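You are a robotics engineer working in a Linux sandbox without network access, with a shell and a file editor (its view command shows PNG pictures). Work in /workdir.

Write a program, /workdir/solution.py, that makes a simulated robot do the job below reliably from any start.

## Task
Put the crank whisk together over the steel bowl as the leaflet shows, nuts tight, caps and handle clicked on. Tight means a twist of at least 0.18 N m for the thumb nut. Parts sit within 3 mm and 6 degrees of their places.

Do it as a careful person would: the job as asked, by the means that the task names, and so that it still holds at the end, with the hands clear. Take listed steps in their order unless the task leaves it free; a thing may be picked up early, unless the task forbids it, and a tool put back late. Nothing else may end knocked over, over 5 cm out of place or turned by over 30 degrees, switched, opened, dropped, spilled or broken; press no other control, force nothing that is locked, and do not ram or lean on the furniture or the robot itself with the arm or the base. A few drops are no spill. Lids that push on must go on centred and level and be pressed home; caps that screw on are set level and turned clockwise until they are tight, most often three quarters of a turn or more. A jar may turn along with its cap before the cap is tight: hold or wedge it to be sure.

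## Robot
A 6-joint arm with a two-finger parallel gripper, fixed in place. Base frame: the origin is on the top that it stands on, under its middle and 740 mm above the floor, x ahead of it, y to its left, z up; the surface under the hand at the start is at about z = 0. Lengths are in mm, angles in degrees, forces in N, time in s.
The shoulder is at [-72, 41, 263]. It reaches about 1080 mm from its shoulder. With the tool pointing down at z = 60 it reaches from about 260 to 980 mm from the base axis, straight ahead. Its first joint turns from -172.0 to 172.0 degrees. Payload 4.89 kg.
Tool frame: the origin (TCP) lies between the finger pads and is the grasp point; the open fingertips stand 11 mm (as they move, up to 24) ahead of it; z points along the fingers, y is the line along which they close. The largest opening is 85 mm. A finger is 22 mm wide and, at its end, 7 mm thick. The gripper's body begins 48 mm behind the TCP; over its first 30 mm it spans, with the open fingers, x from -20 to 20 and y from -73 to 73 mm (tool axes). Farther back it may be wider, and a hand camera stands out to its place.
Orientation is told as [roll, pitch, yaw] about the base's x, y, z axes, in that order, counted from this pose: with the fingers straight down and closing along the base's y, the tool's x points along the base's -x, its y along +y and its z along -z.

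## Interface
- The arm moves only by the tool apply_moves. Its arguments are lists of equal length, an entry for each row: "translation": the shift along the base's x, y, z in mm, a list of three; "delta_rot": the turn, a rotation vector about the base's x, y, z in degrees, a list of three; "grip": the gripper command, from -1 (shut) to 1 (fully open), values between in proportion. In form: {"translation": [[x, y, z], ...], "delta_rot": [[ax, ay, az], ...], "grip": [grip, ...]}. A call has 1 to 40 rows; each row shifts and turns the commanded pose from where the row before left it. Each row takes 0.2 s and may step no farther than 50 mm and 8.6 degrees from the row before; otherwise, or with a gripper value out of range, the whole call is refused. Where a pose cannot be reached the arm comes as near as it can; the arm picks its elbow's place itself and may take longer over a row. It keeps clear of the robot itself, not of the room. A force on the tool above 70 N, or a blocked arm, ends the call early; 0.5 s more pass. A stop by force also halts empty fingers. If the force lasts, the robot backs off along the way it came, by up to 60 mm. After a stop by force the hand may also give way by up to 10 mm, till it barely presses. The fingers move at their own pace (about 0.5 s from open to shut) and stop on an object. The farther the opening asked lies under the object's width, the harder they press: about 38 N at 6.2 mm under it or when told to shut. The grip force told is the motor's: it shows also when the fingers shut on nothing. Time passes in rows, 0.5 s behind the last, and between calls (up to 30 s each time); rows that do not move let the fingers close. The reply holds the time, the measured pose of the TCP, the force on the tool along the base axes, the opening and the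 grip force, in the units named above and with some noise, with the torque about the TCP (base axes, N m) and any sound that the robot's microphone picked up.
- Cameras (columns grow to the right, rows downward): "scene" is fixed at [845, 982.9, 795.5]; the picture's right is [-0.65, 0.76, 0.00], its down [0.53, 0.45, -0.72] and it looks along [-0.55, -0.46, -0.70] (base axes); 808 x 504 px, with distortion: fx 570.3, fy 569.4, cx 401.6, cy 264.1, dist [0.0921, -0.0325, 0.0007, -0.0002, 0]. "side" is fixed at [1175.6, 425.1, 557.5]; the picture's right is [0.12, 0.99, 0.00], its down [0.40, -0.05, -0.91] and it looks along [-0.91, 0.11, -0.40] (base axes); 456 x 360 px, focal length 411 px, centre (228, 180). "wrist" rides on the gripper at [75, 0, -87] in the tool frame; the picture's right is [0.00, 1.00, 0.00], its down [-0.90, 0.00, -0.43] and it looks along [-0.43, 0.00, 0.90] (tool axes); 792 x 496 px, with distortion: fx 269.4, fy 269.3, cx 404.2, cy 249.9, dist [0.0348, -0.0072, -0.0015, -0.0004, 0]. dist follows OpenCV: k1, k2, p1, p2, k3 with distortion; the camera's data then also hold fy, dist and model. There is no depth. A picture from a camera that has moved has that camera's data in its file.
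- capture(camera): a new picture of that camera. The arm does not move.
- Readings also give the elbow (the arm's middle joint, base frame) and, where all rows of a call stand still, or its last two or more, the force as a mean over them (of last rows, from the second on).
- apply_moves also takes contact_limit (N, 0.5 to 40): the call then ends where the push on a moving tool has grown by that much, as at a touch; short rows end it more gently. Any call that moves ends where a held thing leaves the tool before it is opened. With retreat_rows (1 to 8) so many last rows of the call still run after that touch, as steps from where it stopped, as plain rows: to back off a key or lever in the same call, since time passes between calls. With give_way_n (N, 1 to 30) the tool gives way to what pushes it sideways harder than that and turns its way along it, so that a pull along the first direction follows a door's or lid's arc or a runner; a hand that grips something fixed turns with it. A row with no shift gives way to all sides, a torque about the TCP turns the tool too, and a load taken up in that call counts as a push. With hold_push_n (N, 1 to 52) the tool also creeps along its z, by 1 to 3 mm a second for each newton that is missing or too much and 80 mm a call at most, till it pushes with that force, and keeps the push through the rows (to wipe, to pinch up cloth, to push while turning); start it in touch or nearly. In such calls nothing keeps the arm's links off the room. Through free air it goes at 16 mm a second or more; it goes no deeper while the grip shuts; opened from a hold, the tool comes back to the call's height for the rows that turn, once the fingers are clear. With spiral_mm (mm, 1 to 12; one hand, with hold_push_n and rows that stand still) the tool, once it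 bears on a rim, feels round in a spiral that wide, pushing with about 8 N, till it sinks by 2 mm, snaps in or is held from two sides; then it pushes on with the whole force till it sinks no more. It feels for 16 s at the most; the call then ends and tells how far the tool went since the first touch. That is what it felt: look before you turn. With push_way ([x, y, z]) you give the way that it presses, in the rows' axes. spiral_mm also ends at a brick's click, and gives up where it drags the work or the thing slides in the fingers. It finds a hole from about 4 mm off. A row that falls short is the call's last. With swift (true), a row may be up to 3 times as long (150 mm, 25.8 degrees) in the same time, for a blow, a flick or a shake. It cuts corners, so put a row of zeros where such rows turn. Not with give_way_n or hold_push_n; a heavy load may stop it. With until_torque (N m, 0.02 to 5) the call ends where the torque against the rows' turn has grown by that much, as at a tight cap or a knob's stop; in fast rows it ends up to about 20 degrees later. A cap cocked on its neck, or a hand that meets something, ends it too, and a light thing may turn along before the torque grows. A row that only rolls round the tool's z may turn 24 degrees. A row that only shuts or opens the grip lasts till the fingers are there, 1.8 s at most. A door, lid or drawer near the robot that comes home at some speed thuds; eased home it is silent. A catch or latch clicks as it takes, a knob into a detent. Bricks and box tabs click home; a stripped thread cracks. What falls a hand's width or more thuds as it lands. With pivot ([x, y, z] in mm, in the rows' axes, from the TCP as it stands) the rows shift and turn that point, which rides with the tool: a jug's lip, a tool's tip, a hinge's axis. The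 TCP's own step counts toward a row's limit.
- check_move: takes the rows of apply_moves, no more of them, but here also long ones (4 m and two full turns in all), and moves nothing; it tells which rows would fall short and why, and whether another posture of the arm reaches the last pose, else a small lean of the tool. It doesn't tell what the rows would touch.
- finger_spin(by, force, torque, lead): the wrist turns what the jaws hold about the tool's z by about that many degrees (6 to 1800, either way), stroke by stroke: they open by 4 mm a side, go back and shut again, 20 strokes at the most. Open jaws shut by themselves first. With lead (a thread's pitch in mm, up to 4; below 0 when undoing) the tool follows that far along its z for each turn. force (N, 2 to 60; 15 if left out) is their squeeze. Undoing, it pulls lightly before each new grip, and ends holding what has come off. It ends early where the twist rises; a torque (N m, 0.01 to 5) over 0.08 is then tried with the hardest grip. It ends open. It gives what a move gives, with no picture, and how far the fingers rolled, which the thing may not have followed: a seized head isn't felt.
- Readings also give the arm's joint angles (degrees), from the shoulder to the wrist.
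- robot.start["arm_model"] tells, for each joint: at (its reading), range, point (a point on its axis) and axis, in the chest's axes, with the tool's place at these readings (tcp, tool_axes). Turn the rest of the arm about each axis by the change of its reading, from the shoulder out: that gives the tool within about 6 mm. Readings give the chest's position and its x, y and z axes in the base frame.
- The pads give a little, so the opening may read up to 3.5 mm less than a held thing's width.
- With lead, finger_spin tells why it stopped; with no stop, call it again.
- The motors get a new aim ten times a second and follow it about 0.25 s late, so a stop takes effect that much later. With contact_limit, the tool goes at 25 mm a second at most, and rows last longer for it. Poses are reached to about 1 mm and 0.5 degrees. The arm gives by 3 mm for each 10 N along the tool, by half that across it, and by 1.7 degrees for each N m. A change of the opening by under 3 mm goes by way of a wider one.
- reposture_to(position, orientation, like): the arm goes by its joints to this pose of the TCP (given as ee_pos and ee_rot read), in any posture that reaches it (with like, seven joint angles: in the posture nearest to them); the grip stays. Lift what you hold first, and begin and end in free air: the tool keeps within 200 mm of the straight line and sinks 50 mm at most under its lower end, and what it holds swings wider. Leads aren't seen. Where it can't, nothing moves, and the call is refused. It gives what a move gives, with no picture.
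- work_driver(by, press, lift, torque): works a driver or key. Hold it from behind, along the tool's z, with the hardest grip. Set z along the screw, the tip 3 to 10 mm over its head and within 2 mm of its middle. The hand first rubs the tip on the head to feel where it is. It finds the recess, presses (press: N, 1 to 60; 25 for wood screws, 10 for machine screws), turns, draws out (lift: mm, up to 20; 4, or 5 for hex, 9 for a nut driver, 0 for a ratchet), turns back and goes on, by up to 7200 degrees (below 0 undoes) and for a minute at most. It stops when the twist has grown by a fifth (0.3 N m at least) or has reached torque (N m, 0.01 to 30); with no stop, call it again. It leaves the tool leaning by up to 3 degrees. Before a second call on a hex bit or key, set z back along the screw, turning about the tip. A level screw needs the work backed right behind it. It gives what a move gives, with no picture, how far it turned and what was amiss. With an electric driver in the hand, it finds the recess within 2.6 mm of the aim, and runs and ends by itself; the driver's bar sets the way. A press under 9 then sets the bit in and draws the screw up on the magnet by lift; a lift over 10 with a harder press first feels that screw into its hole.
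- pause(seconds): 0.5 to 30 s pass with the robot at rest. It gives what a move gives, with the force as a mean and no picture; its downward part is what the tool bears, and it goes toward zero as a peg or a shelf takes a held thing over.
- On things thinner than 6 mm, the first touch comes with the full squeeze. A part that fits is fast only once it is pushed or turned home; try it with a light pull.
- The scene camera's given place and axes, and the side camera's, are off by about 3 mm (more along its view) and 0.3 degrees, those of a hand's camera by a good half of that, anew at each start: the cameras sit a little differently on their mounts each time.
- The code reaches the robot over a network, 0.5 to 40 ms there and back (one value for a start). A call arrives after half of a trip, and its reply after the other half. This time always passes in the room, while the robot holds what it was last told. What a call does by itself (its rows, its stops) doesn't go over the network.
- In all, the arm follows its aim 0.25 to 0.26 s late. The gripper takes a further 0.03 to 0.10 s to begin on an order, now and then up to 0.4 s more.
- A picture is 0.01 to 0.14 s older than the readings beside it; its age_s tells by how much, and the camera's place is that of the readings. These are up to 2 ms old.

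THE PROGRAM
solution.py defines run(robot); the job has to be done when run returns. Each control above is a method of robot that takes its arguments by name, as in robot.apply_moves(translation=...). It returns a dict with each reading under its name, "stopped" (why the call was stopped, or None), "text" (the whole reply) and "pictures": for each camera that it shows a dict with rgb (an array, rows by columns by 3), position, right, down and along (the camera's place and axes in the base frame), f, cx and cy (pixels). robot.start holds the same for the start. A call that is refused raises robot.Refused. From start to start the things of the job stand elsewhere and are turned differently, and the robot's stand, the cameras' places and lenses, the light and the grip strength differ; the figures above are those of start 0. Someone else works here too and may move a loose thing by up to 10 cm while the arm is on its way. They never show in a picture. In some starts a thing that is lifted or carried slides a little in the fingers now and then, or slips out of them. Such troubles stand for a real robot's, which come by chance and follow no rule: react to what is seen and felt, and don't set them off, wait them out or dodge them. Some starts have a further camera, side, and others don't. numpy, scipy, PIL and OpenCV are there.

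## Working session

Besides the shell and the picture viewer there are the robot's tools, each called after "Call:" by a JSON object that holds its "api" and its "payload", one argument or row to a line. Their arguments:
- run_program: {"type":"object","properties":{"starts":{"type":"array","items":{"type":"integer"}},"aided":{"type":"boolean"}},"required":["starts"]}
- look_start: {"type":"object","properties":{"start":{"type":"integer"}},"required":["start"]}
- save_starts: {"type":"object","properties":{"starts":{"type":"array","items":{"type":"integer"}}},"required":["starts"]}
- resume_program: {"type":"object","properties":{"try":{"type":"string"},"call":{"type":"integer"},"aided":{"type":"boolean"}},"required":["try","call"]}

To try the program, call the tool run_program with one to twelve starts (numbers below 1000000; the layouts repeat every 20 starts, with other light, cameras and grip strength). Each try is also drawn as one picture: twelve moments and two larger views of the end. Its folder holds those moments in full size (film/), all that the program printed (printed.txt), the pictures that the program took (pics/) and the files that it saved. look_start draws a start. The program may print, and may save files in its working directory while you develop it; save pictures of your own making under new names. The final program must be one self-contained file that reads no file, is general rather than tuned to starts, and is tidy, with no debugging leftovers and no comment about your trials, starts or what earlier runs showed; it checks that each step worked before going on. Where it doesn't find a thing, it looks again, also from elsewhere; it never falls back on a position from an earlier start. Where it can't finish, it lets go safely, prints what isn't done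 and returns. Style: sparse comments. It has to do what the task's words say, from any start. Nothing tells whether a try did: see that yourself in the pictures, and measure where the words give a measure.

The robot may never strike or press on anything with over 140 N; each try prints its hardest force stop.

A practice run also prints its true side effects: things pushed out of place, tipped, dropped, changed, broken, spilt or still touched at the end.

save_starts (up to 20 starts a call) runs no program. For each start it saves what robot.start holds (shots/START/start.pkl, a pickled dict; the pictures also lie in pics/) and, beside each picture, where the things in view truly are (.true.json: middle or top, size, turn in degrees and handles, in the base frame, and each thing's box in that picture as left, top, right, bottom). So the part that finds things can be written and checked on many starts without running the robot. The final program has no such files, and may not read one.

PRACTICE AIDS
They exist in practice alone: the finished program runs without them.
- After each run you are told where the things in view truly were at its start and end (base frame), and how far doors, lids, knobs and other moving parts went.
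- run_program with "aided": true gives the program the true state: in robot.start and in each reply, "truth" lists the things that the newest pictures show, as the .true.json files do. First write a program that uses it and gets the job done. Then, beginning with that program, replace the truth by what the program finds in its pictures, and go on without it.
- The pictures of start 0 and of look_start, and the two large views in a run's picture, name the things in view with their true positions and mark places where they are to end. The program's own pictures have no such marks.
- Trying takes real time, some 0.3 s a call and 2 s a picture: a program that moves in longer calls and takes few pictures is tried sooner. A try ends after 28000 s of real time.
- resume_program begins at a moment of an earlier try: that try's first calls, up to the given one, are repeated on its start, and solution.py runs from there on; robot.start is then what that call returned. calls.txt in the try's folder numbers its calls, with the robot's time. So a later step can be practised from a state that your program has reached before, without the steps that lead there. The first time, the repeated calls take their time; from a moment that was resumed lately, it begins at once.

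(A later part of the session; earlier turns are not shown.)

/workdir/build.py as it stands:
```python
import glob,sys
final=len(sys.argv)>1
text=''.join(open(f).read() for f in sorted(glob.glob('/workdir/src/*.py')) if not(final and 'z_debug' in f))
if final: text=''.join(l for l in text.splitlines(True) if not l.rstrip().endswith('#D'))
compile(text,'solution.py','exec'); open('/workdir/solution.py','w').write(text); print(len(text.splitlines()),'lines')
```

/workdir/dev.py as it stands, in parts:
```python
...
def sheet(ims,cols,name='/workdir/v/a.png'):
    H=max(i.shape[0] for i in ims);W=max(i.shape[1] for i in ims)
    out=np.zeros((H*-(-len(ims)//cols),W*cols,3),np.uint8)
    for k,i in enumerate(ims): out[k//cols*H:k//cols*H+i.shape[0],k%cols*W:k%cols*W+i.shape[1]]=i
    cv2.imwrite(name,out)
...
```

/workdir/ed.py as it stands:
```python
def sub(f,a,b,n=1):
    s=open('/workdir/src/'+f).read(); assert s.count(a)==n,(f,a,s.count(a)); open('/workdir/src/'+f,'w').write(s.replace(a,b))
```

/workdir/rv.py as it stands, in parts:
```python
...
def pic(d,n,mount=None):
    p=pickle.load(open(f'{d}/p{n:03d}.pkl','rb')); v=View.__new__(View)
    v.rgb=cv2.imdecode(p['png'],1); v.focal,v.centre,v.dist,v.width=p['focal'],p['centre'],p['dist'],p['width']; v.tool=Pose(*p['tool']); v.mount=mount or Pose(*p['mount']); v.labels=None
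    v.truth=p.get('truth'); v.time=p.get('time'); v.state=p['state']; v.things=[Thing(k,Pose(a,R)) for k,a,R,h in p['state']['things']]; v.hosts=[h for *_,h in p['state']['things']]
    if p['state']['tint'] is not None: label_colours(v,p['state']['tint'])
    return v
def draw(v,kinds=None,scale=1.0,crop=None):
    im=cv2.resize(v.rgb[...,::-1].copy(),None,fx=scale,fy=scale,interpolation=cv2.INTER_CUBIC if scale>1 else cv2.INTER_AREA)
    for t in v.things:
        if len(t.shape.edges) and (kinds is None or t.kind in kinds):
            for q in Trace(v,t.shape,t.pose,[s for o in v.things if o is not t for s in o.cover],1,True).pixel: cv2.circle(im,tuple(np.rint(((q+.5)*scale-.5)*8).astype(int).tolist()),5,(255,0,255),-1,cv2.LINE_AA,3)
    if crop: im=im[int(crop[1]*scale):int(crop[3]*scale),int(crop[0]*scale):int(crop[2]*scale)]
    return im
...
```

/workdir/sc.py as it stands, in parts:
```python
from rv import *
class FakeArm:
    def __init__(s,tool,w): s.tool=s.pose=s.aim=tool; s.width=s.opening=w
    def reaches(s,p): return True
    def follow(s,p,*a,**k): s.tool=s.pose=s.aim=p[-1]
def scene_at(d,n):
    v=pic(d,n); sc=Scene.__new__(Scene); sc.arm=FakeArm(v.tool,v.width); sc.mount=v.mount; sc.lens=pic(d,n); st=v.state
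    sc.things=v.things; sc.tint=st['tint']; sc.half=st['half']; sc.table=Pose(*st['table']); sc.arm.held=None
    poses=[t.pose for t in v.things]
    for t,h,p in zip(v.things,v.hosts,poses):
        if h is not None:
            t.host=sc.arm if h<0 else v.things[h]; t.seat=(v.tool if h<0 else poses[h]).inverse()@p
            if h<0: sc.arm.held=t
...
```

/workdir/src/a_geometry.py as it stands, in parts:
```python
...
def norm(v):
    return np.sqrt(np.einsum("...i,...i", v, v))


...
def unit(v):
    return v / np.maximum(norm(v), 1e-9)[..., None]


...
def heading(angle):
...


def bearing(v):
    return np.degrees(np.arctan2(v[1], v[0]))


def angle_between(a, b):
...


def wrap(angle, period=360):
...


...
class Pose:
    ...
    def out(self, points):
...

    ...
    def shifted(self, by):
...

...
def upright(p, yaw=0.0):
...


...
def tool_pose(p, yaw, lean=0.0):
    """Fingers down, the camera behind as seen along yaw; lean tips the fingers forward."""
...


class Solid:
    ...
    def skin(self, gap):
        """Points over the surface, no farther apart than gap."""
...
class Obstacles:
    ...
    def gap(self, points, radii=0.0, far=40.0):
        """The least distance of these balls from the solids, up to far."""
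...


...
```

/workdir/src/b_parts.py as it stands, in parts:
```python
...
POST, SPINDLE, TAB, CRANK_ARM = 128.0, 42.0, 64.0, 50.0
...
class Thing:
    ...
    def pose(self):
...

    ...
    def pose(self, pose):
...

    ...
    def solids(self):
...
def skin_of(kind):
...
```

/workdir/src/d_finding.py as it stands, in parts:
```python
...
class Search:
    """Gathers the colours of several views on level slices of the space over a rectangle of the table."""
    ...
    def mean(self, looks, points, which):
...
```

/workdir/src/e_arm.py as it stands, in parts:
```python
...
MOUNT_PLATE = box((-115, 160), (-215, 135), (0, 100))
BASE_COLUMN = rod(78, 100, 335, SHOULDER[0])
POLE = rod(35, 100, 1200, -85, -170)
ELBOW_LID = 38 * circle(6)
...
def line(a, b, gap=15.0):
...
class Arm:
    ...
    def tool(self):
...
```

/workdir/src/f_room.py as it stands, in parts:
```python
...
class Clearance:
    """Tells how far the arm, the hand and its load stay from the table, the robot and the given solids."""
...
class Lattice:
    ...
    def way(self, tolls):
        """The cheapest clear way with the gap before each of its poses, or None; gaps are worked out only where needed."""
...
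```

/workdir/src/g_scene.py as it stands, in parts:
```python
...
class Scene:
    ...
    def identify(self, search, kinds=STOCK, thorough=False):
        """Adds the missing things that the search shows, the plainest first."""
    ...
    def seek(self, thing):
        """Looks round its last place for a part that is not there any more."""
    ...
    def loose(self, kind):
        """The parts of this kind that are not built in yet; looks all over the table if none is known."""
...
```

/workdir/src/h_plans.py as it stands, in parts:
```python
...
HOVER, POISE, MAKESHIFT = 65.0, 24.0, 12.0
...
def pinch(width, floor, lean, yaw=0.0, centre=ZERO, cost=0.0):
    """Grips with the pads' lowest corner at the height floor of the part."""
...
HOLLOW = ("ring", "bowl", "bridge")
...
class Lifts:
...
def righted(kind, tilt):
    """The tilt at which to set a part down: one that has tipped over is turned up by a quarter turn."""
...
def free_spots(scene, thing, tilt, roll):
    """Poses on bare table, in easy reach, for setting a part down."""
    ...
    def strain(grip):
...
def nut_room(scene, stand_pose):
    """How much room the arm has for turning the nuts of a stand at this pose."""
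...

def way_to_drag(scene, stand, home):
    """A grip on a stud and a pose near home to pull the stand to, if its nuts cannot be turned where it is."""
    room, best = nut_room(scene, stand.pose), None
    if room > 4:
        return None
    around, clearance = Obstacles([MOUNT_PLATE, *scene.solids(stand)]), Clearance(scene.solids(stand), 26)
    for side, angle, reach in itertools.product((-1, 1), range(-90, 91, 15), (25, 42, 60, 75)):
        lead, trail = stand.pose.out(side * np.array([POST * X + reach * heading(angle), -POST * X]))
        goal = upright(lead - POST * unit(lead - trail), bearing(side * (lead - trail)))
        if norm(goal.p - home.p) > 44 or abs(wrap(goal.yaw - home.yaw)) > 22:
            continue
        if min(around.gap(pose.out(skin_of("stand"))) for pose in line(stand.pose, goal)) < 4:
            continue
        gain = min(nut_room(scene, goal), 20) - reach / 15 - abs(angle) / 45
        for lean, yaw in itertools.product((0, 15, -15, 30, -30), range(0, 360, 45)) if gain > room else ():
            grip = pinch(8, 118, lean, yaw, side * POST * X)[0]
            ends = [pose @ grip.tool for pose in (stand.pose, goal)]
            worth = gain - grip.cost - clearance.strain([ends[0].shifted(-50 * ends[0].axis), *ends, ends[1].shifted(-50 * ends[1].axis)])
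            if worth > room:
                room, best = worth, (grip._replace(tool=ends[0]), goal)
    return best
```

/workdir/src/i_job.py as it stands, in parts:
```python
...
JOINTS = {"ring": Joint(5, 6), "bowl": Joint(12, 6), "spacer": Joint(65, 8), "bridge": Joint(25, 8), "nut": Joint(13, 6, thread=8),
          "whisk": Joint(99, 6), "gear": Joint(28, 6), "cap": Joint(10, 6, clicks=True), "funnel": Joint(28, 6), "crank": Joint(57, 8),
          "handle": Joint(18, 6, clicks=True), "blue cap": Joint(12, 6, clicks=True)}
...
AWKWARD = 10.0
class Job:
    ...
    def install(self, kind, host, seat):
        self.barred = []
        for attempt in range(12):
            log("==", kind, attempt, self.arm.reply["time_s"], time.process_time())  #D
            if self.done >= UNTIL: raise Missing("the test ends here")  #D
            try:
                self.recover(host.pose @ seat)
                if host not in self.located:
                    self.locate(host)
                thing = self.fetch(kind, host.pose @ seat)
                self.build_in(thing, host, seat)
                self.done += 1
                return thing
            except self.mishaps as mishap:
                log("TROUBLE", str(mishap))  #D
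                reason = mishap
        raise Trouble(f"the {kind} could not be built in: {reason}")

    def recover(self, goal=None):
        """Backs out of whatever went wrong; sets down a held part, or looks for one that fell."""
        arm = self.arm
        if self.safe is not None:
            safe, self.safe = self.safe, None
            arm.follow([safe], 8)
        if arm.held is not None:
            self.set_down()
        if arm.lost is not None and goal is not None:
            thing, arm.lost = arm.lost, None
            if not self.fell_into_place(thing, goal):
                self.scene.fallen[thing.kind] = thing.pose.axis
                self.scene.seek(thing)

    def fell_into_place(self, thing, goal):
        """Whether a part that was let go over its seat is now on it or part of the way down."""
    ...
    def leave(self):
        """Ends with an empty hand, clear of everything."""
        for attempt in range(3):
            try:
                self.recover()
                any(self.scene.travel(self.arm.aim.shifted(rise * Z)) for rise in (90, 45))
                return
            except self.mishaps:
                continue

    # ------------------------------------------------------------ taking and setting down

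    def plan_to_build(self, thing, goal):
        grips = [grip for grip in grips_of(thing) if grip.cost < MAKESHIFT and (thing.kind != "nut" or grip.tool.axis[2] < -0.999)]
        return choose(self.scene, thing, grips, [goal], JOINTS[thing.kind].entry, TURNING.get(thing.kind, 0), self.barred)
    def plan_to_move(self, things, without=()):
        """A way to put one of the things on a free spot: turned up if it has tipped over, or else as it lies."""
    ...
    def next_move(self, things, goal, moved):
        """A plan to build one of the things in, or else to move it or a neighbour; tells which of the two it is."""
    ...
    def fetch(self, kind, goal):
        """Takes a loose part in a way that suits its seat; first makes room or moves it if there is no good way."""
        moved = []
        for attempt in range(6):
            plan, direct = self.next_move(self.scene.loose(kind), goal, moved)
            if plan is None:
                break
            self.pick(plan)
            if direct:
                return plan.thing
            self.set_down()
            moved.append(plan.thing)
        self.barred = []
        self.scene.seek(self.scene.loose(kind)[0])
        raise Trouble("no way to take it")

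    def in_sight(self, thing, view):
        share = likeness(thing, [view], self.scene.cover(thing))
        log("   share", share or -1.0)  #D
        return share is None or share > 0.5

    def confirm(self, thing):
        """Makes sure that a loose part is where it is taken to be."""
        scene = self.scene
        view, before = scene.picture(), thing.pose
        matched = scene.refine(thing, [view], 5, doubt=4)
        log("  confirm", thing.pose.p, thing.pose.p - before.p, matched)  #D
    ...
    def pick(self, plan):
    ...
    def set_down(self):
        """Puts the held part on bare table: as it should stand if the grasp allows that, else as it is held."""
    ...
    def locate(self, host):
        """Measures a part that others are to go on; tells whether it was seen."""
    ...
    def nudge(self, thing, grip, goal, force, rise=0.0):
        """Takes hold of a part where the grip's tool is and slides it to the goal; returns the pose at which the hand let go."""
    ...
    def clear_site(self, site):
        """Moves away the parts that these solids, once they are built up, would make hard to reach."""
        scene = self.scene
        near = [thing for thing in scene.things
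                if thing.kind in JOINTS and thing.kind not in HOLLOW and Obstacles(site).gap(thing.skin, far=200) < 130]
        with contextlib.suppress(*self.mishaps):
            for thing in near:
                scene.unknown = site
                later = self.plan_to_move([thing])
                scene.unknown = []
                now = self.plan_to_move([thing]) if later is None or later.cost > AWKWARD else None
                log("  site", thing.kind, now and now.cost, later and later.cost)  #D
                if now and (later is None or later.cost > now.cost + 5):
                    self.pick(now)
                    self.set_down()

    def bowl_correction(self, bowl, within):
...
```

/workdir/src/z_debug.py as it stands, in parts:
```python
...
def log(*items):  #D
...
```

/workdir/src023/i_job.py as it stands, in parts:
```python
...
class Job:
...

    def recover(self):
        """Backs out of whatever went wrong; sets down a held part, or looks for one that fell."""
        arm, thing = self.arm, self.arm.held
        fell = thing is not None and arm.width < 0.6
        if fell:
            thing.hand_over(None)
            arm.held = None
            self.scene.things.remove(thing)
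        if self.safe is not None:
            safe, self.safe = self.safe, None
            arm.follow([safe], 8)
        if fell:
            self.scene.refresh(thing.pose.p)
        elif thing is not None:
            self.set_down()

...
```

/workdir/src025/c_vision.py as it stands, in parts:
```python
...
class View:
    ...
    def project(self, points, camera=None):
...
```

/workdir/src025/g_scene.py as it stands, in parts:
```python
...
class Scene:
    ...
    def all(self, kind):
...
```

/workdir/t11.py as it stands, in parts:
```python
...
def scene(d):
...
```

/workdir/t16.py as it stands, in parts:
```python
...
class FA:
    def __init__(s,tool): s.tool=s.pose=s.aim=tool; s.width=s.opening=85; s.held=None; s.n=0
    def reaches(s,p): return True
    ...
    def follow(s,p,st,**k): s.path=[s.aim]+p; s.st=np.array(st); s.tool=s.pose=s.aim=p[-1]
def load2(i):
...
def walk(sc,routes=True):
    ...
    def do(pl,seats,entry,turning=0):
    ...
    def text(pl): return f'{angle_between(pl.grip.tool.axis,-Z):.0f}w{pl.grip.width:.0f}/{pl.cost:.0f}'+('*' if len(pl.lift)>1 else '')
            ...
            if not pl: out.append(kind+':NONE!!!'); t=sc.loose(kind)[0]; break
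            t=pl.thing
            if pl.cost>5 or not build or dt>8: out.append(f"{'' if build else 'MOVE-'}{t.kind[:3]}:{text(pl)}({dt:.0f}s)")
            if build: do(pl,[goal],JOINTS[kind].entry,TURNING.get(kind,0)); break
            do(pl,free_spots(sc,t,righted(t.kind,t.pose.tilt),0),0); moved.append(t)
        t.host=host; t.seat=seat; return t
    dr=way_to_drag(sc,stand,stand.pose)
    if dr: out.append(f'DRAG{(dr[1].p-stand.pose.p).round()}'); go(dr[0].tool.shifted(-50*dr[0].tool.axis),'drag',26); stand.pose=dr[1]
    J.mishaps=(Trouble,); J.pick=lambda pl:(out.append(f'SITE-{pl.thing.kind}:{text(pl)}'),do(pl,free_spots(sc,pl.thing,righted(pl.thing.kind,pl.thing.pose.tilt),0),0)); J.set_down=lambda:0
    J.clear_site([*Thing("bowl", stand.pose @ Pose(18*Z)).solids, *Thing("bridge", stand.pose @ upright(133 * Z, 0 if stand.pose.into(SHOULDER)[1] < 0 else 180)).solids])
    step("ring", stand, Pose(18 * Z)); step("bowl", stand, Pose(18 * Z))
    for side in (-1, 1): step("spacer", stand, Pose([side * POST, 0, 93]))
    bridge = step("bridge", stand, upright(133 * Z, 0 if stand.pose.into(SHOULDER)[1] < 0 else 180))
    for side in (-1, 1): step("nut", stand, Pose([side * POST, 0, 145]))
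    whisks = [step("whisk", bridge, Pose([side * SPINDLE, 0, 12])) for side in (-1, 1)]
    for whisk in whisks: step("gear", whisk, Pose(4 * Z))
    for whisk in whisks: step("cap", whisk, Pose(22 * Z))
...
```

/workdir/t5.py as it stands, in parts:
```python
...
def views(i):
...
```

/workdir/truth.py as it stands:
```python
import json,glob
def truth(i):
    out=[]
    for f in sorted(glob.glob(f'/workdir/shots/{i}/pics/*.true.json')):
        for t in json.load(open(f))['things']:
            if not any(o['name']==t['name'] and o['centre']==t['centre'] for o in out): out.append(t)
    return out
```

View /workdir/v/a.png

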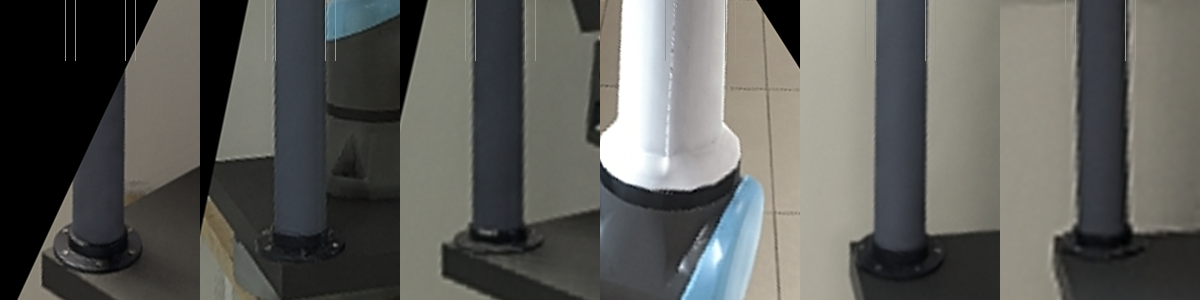

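```bash
cd /workdir && sed -i 's/POLE = rod(35, 100/POLE = rod(29, 100/' src/e_arm.py && cat > t46.py <<'E'
from t16 import *
sc=load2(16); stand=sc.all('stand')[0]; t0=time.process_time(); d=way_to_drag(sc,stand,stand.pose); print(d[1].p-stand.pose.p,time.process_time()-t0)
C=Clearance(sc.walls,42)
for back in (0,4):
  for z in (173,181,200,218,240):
    print(back,z,round(max(min(C.gap(tool_pose(d[1].out([-POST-back,0,z]),yaw+s)) for s in (-90,0,90)) for yaw in range(0,360,45)),1),end=' | ')
E
python3 t46.py; (python3 t16.py 16 11 0 2 4 6 8 12 > /tmp/w1.txt 2>&1 &) ; timeout 560 python3 t16.py 10 1 3 5 7 9 13 > /tmp/w2.txt 2>&1; cat /tmp/w1.txt /tmp/w2.txt
```

```text
[29.3  30.09  0.  ] 19.474252643
0 173 32.0 | 0 181 32.0 | 0 200 17.4 | 0 218 2.3 | 0 240 -13.6 | 4 173 32.0 | 4 181 32.0 | 4 200 14.1 | 4 218 -1.0 | 4 240 -16.9 | Traceback (most recent call last):
  File "/workdir/t16.py", line 60, in <module>
    print(i,walk(sc),round(time.process_time()-t0),flush=True)
            ~~~~^^^^
  File "/workdir/t16.py", line 43, in walk
    if dr: out.append(f'DRAG{(dr[1].p-stand.pose.p).round()}'); go(dr[0].tool.shifted(-50*dr[0].tool.axis),'drag',26); stand.pose=dr[1]
                                                                ~~^^^^^^^^^^^^^^^^^^^^^^^^^^^^^^^^^^^^^^^^^^^^^^^^^^^
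  File "/workdir/t16.py", line 18, in go
    t0=time.process_time(); ok=sc.travel(goal,op); dt=time.process_time()-t0
                               ~~~~~~~~~^^^^^^^^^
  File "/workdir/src/g_scene.py", line 67, in travel
    if "on something outside" in (arm.reply["stopped"] or ""):
                                  ^^^^^^^^^
AttributeError: 'FA' object has no attribute 'reply'
Traceback (most recent call last):
  File "/workdir/t16.py", line 60, in <module>
    print(i,walk(sc),round(time.process_time()-t0),flush=True)
            ~~~~^^^^
  File "/workdir/t16.py", line 43, in walk
    if dr: out.append(f'DRAG{(dr[1].p-stand.pose.p).round()}'); go(dr[0].tool.shifted(-50*dr[0].tool.axis),'drag',26); stand.pose=dr[1]
                                                                ~~^^^^^^^^^^^^^^^^^^^^^^^^^^^^^^^^^^^^^^^^^^^^^^^^^^^
  File "/workdir/t16.py", line 18, in go
    t0=time.process_time(); ok=sc.travel(goal,op); dt=time.process_time()-t0
                               ~~~~~~~~~^^^^^^^^^
  File "/workdir/src/g_scene.py", line 67, in travel
    if "on something outside" in (arm.reply["stopped"] or ""):
                                  ^^^^^^^^^
AttributeError: 'FA' object has no attribute 'reply'
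```

```bash
cd /workdir && python3 - <<'E'
from ed import sub
s=open('src/h_plans.py').read(); i=s.index('def way_to_drag')
open('src/h_plans.py','w').write(s[:i]+'''def way_to_drag(scene, stand, home):
    """If the stand's nuts cannot be turned: a grip on a stud, a pose near home to pull it to, and the parts in the way."""
    room, best = nut_room(scene, stand.pose), None
    if room > 4:
        return None
    fixed, clearance = Obstacles([MOUNT_PLATE, *scene.walls]), Clearance(scene.solids(stand), 26)
    for side, angle, reach in itertools.product((-1, 1), range(-90, 91, 30), (25, 42, 60, 75)):
        lead, trail = stand.pose.out(side * np.array([POST * X + reach * heading(angle), -POST * X]))
        goal = upright(lead - POST * unit(lead - trail), bearing(side * (lead - trail)))
        swept = np.vstack([pose.out(skin_of("stand")) for pose in line(stand.pose, goal)])
        if norm(goal.p - home.p) > 44 or abs(wrap(goal.yaw - home.yaw)) > 22 or fixed.gap(swept) < 4:
            continue
        met = [thing for thing in scene.things if thing is not stand and Obstacles(thing.solids).gap(swept) < 4]
        gain = min(nut_room(scene, goal), 20) - reach / 15 - abs(angle) / 45 - sum(5 if thing.kind in JOINTS else np.inf for thing in met)
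        for lean, yaw in itertools.product((0, 15, -15, 30, -30), range(0, 360, 45)) if gain > room else ():
            grip = pinch(8, 118, lean, yaw, side * POST * X)[0]
            ends = [pose @ grip.tool for pose in (stand.pose, goal)]
            worth = gain - grip.cost - clearance.strain([ends[0].shifted(-50 * ends[0].axis), *ends, ends[1].shifted(-50 * ends[1].axis)])
            if worth > room:
                room, best = worth, (grip._replace(tool=ends[0]), goal, met)
    return best
''')
f='i_job.py'
sub(f,'''                self.recover(host.pose @ seat)
''','''                self.recover()
                self.find_lost(host.pose @ seat)
''')
sub(f,'''    def recover(self, goal=None):
        """Backs out of whatever went wrong; sets down a held part, or looks for one that fell."""
        arm = self.arm
        if self.safe is not None:
            safe, self.safe = self.safe, None
            arm.follow([safe], 8)
        if arm.held is not None:
            self.set_down()
        if arm.lost is not None and goal is not None:
            thing, arm.lost = arm.lost, None
            if not self.fell_into_place(thing, goal):
                self.scene.fallen[thing.kind] = thing.pose.axis
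                self.scene.seek(thing)
''','''    def recover(self):
        """Backs out of whatever went wrong, and sets down a held part."""
        if self.safe is not None:
            safe, self.safe = self.safe, None
            self.arm.follow([safe], 8)
        if self.arm.held is not None:
            self.set_down()

    def find_lost(self, goal=None):
        thing, self.arm.lost = self.arm.lost, None
        if thing is not None and not (goal and self.fell_into_place(thing, goal)):
            self.scene.fallen[thing.kind] = thing.pose.axis
            self.scene.seek(thing)
''')
sub(f,'''        for attempt in range(3):
            stand = scene.loose("stand")[0]
            drag = way_to_drag(scene, stand, home)
            if drag is None:
                break
            log("  drag", drag[0].tool.p, drag[0].tool.axis, drag[1].p - stand.pose.p, drag[1].yaw - stand.pose.yaw)  #D
            with contextlib.suppress(*self.mishaps):
                self.nudge(stand, *drag, 40, 8)
            if not self.locate(stand):
                scene.seek(stand)
        return scene.loose("stand")[0]
''','''        for attempt in range(6):
            stand = scene.loose("stand")[0]
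            grip, goal, met = way_to_drag(scene, stand, home) or (None, None, [])
            if grip is None:
                break
            log("  drag", grip.tool.p, grip.tool.axis, goal.p - stand.pose.p, goal.yaw - stand.pose.yaw, len(met))  #D
            if met:
                self.put_aside(self.plan_to_move(met))
                continue
            with contextlib.suppress(*self.mishaps):
                self.nudge(stand, grip, goal, 40, 8)
            if not self.locate(stand):
                scene.seek(stand)
        return scene.loose("stand")[0]

    def put_aside(self, plan):
        with contextlib.suppress(*self.mishaps):
            if plan is not None:
                self.pick(plan)
        with contextlib.suppress(*self.mishaps):
            self.recover()
        self.find_lost()
''')
sub(f,'''        near = [thing for thing in scene.things
                if thing.kind in JOINTS and thing.kind not in HOLLOW and Obstacles(site).gap(thing.skin, far=200) < 130]
        with contextlib.suppress(*self.mishaps):
            for thing in near:
                scene.unknown = site
                later = self.plan_to_move([thing])
                scene.unknown = []
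                now = self.plan_to_move([thing]) if later is None or later.cost > AWKWARD else None
                log("  site", thing.kind, now and now.cost, later and later.cost)  #D
                if now and (later is None or later.cost > now.cost + 5):
                    self.pick(now)
                    self.set_down()
''','''        for thing in [thing for thing in scene.things if thing.kind in JOINTS and thing.kind not in HOLLOW]:
            if self.arm.held is None and thing in scene.things and Obstacles(site).gap(thing.skin, far=200) < 130:
                scene.unknown = site
                later = self.plan_to_move([thing])
                scene.unknown = []
                now = self.plan_to_move([thing]) if later is None or later.cost > AWKWARD else None
                log("  site", thing.kind, now and now.cost, later and later.cost)  #D
                if now and (later is None or later.cost > now.cost + 5):
                    self.put_aside(now)
''')
s=open('t16.py').read()
s=s.replace("s.held=None; s.n=0","s.held=None; s.n=0; s.reply=dict(stopped=None); s.lost=None")
s=s.replace("J.pick=lambda pl","J.arm=arm; J.put_aside=lambda pl")
s=s.replace("    if dr: out.append(f'DRAG","""    if dr and dr[2]:
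        pl=J.plan_to_move(dr[2]); out.append('BLOCK-'+pl.thing.kind+text(pl)); do(pl,free_spots(sc,pl.thing,righted(pl.thing.kind,pl.thing.pose.tilt),0),0); dr=way_to_drag(sc,stand,stand.pose)
    if dr: out.append(f'DRAG""")
open('t16.py','w').write(s)
E
(python3 t16.py 16 11 0 2 4 6 8 12 > /tmp/w1.txt 2>&1 &) ; timeout 570 python3 t16.py 10 1 3 5 7 9 13 > /tmp/w2.txt 2>&1; cat /tmp/w1.txt /tmp/w2.txt
```

```text
16 BLOCK-bridge0w42/1 [with-bri g8 4s] DRAG[-24.  19.   0.] rin:0w12/4(12s) MOVE-whi:90w7/15*(14s) gea:0w27/3(16s) gea:8w27/5(11s) [with-cra g14 4s] 172
11 SITE-nut:8w28/2 rin:22w12/7(18s) [with-bow g14 3s] bri:22w8/9(1s) [with-bri g4 1s] whi:75w9/5(4s) MOVE-whi:105w7/16(9s) [to-whi g6 0s] gea:0w27/3(9s) cra:22w22/7(1s) 120
0 rin:0w12/6(12s) whi:30w9/5(9s) MOVE-fun:0w58/1(21s) gea:0w27/4(9s) MOVE-cra:30w22/8(21s) MOVE-gea:36w27/30*(9s) [with-gea g4 2s] 147
10 DRAG[42.  0.  0.] rin:0w12/4(14s) whi:75w9/7(2s) gea:0w27/3(9s) cra:22w22/5(2s) 129
1 rin:0w12/5(17s) bri:15w8/8(1s) [with-bri g6 1s] MOVE-nut:15w28/3(8s) MOVE-nut:8w28/3(4s) whi:60w9/5(12s) whi:60w9/6*(7s) gea:8w27/5(18s) gea:30w27/9(4s) [with-gea g4 2s] 126
3 rin:0w12/5(14s) bri:0w8/7(0s) gea:8w27/5(28s) gea:15w27/5(13s) cap:0w16/3(15s) cap:45w16/7(14s) [to-cap g6 0s] [with-cap g4 1s] 149
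5 rin:30w12/7(10s) [with-rin g4 0s] [with-bow g14 5s] spa:30w22/6(17s) spa:22w22/6(12s) MOVE-nut:8w28/2(2s) whi:75w9/5(2s) gea:0w27/3(12s) 116
```

```bash
cd /workdir && cat > t48.py <<'E'
from sc import *
import dev,time
from t16 import FA
d='runs/025_start7'
sc,v=scene_at(d,113); views=[pic(d,n) for n in (111,112,113)]
dev.log=lambda *a:print(*[np.round(x,2) if isinstance(x,(float,np.ndarray)) else x for x in a]) if 'askew' in a[0] or 'cand' in a[0] else None
sc.fallen={'crank':Z}; sc.look_at=lambda t,dist=200:views
t0=time.process_time()
sc.identify(Search(views,Pose([700,-270,0]),(250,250),sc.things),thorough=True)
print(time.process_time()-t0)
for t in sc.all('crank'):
    print(t.pose.p,t.pose.tilt,t.pose.roll,t.skin.mean(0),[x for x in views[0].truth+views[1].truth if 'crank' in x['name']][:1])
    J=Job.__new__(Job); J.scene=sc; J.barred=[]
    t0=time.process_time(); pl,direct=J.next_move([t],sc.all('bridge')[0].pose@Pose(16*Z),[]); print(time.process_time()-t0,direct,pl and (pl.thing.kind,pl.cost,pl.grip.width,angle_between((t.pose@pl.grip.tool).axis,-Z),pl.lift))
ims=[]
for w in views:
    w.things=sc.all('crank'); c=w.project(np.array([764,-233,20.])); x,y=np.clip(c,[70,70],[720,425]).astype(int); ims.append(draw(w,None,2.5,[x-70,y-70,x+70,y+70]))
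sheet(ims,3)
E
python3 t48.py; sleep 200; cat /tmp/w1.txt | tail -5
```

```text
  candidate crank [ 734.95 -239.44   31.27] 117.0 0.55 0.44
  candidate crank [ 779.14 -143.56   31.27] 117.0 0.23 0.23
  candidate crank [ 734.95 -239.44   31.27] 117.0 0.55 0.44
  candidate crank [ 779.14 -143.56   31.27] 117.0 0.23 0.23
   askew 107.67 [ 1.59 -2.32 -9.66] 0.69
64.56270465899999
[ 733.19 -241.73   29.61] 107.67228763871188 -86.63411840702665 [ 753.77 -235.26   22.8 ] [{'name': 'crank gear', 'centre': [764.0, -233.0, 20.0], 'size': [84.0, 55.0, 63.0], 'yaw': -49.0, 'tilt': 104, 'foot_top_z': [-17.0, 57.0]}]
11 SITE-nut:8w28/2 rin:22w12/7(18s) [with-bow g14 3s] bri:22w8/9(1s) [with-bri g4 1s] whi:75w9/5(4s) MOVE-whi:105w7/16(9s) [to-whi g6 0s] gea:0w27/3(9s) cra:22w22/7(1s) 120
0 rin:0w12/6(12s) whi:30w9/5(9s) MOVE-fun:0w58/1(21s) gea:0w27/4(9s) MOVE-cra:30w22/8(21s) MOVE-gea:36w27/30*(9s) [with-gea g4 2s] 147
2 rin:22w12/7(11s) [with-rin g4 1s] spa:0w22/3(10s) [with-spa g4 0s] MOVE-nut:8w28/2(2s) whi:45w9/6(7s) MOVE-whi:105w7/23*(12s) gea:0w27/4(12s) 113
4 rin:0w12/5(16s) spa:0w22/3(8s) spa:8w22/8(6s) [with-spa g5 3s] bri:0w8/7(0s) MOVE-whi:90w9/6(2s) whi:75w9/6(4s) gea:0w27/3(13s) gea:8w27/6(7s) 124
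6 rin:30w12/8(10s) [with-rin g4 1s] bri:0w8/7(0s) MOVE-nut:8w28/2(1s) whi:30w9/4(12s) whi:30w7/15*(19s) gea:0w27/3(11s) cra:22w22/5(3s) 114Traceback (most recent call last):
  File "/workdir/t48.py", line 14, in <module>
    t0=time.process_time(); pl,direct=J.next_move([t],sc.all('bridge')[0].pose@Pose(16*Z),[]); print(time.process_time()-t0,direct,pl and (pl.thing.kind,pl.cost,pl.grip.width,angle_between((t.pose@pl.grip.tool).axis,-Z),pl.lift))
                                      ~~~~~~~~~~~^^^^^^^^^^^^^^^^^^^^^^^^^^^^^^^^^^^^^^^^^^^^
  File "/workdir/src/i_job.py", line 138, in next_move
    direct = cheapest(self.plan_to_build(thing, goal) for thing in things)
  File "/workdir/src/h_plans.py", line 224, in cheapest
    return min(filter(None, plans), key=lambda plan: plan.cost, default=None)
  File "/workdir/src/i_job.py", line 138, in <genexpr>
    direct = cheapest(self.plan_to_build(thing, goal) for thing in things)
                      ~~~~~~~~~~~~~~~~~~^^^^^^^^^^^^^
  File "/workdir/src/i_job.py", line 106, in plan_to_build
    grips = [grip for grip in grips_of(thing) if grip.cost < MAKESHIFT and (thing.kind != "nut" or grip.tool.axis[2] < -0.999)]
                              ~~~~~~~~^^^^^^^
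  File "/workdir/src/h_plans.py", line 114, in grips_of
    for width, z, across, cost in holds + [(length, length / 2, 90, 1.5 * MAKESHIFT)] * (thing.pose.tilt < 140):
                                          ~~~~~~~~~~~~~~~~~~~~~~~~~~~~~~~~~~~~~~~~~~~~^~~~~~~~~~~~~~~~~~~~~~~~~
TypeError: can't multiply sequence by non-int of type 'numpy.bool'
```

View /workdir/v/a.png

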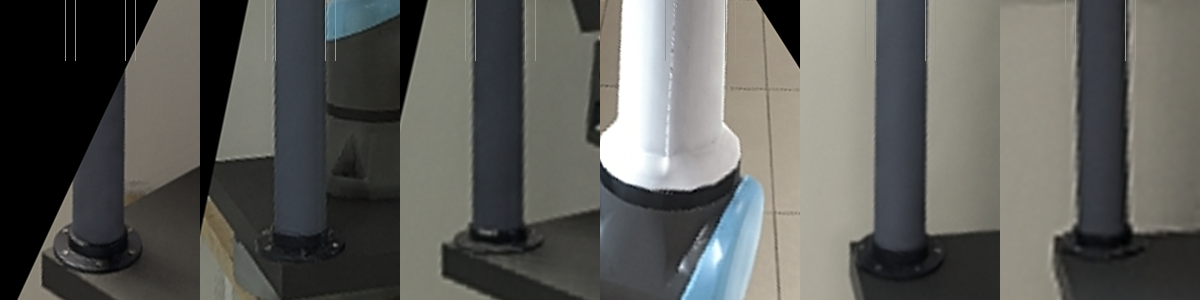

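```bash
cd /workdir && python3 - <<'E'
from ed import sub
sub('h_plans.py','''    for width, z, across, cost in holds + [(length, length / 2, 90, 1.5 * MAKESHIFT)] * (thing.pose.tilt < 140):
''','''    if thing.pose.tilt < 140:
        holds.append((length, length / 2, 90, 1.5 * MAKESHIFT))
    for width, z, across, cost in holds:
''')
E
python3 t48.py | tail -2
```

```text
[ 733.19 -241.73   29.61] 107.67228763871188 -86.63411840702665 [ 753.77 -235.26   22.8 ] [{'name': 'crank gear', 'centre': [764.0, -233.0, 20.0], 'size': [84.0, 55.0, 63.0], 'yaw': -49.0, 'tilt': 104, 'foot_top_z': [-17.0, 57.0]}]
2.0385158250000046 False ('crank', np.float64(17.04479927286166), 55, np.float64(37.99999999999999), [array([ 0.,  0., 40.])])
```

View /workdir/v/a.png

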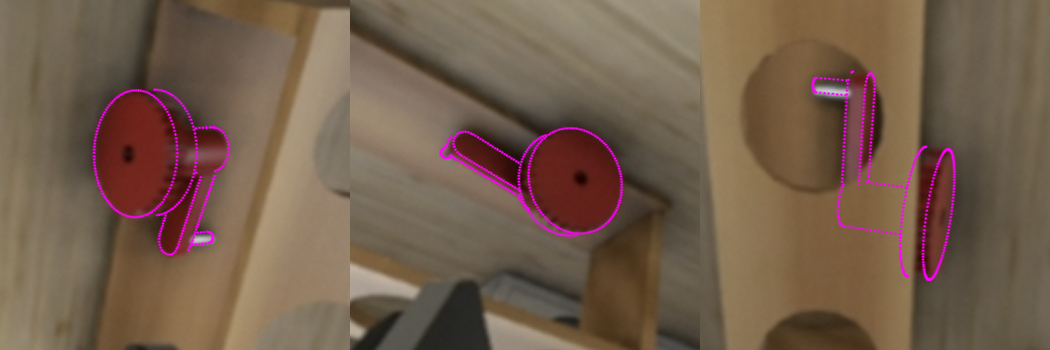

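```bash
cd /workdir && sed -i 's/^DROPS, UNTIL = .*/DROPS, UNTIL = [("spacer", 65, 50), ("nut", 70, 60), ("gear", 75, 60), ("cap", 70, 60), ("funnel", 70, 60), ("crank", 80, 50), ("handle", 60, 50), ("blue cap", 70, 60)], 99  #D/' src/z_debug.py && python3 build.py && python3 -m pyflakes solution.py 2>&1 | head; cat /tmp/w2.txt | tail -3; cat /tmp/w1.txt | tail -2; pgrep -f t16.py; rm -rf src026; cp -r src src026
```

```text
2184 lines
python3.13: No module named pyflakes
1 rin:0w12/5(17s) bri:15w8/8(1s) [with-bri g6 1s] MOVE-nut:15w28/3(8s) MOVE-nut:8w28/3(4s) whi:60w9/5(12s) whi:60w9/6*(7s) gea:8w27/5(18s) gea:30w27/9(4s) [with-gea g4 2s] 126
3 rin:0w12/5(14s) bri:0w8/7(0s) gea:8w27/5(28s) gea:15w27/5(13s) cap:0w16/3(15s) cap:45w16/7(14s) [to-cap g6 0s] [with-cap g4 1s] 149
5 rin:30w12/7(10s) [with-rin g4 0s] [with-bow g14 5s] spa:30w22/6(17s) spa:22w22/6(12s) MOVE-nut:8w28/2(2s) whi:75w9/5(2s) gea:0w27/3(12s) 116
6 rin:30w12/8(10s) [with-rin g4 1s] bri:0w8/7(0s) MOVE-nut:8w28/2(1s) whi:30w9/4(12s) whi:30w7/15*(19s) gea:0w27/3(11s) cra:22w22/5(3s) 114
8 rin:0w12/4(13s) bri:0w42/6(0s) whi:75w9/5(10s) MOVE-cra:8w55/15(4s) 101
8536
```

```bash
cd /workdir && cat > lint.py <<'E'
import ast,builtins,dis,types,re,sys
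src=open('solution.py').read(); g={}; code=compile(src,'solution.py','exec'); exec(code,g)
def walk(c):
    for i in dis.get_instructions(c):
        if i.opname=='LOAD_GLOBAL' and i.argval not in g and not hasattr(builtins,i.argval): print('undefined',i.argval,c.co_name)
    for k in c.co_consts:
        if isinstance(k,types.CodeType): walk(k)
walk(code)
T=ast.parse(src)
stored={n.attr for n in ast.walk(T) if isinstance(n,ast.Attribute) and isinstance(n.ctx,ast.Store)}|{n.name for n in ast.walk(T) if isinstance(n,ast.FunctionDef)}|{n.id for n in ast.walk(T) if isinstance(n,ast.Name) and isinstance(n.ctx,ast.Store)}
for n in ast.walk(T):
    if isinstance(n,ast.Attribute) and isinstance(n.value,ast.Name) and n.value.id in('self','scene','arm','thing') and n.attr not in stored: print('attr?',n.value.id,n.attr,n.lineno)
for name in [n.name for n in ast.walk(T) if isinstance(n,(ast.FunctionDef,ast.ClassDef))]+[k for k in g if k.isupper()]:
    if len(re.findall(r'\b'+name+r'\b',src))<2 and not name.startswith('__'): print('unused',name)
print('longest',max(len(l) for l in src.splitlines() if '#D' not in l))
E
python3 lint.py; pkill -f t16.py
```

```text
unused at_height
unused cluttered
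longest 146
```

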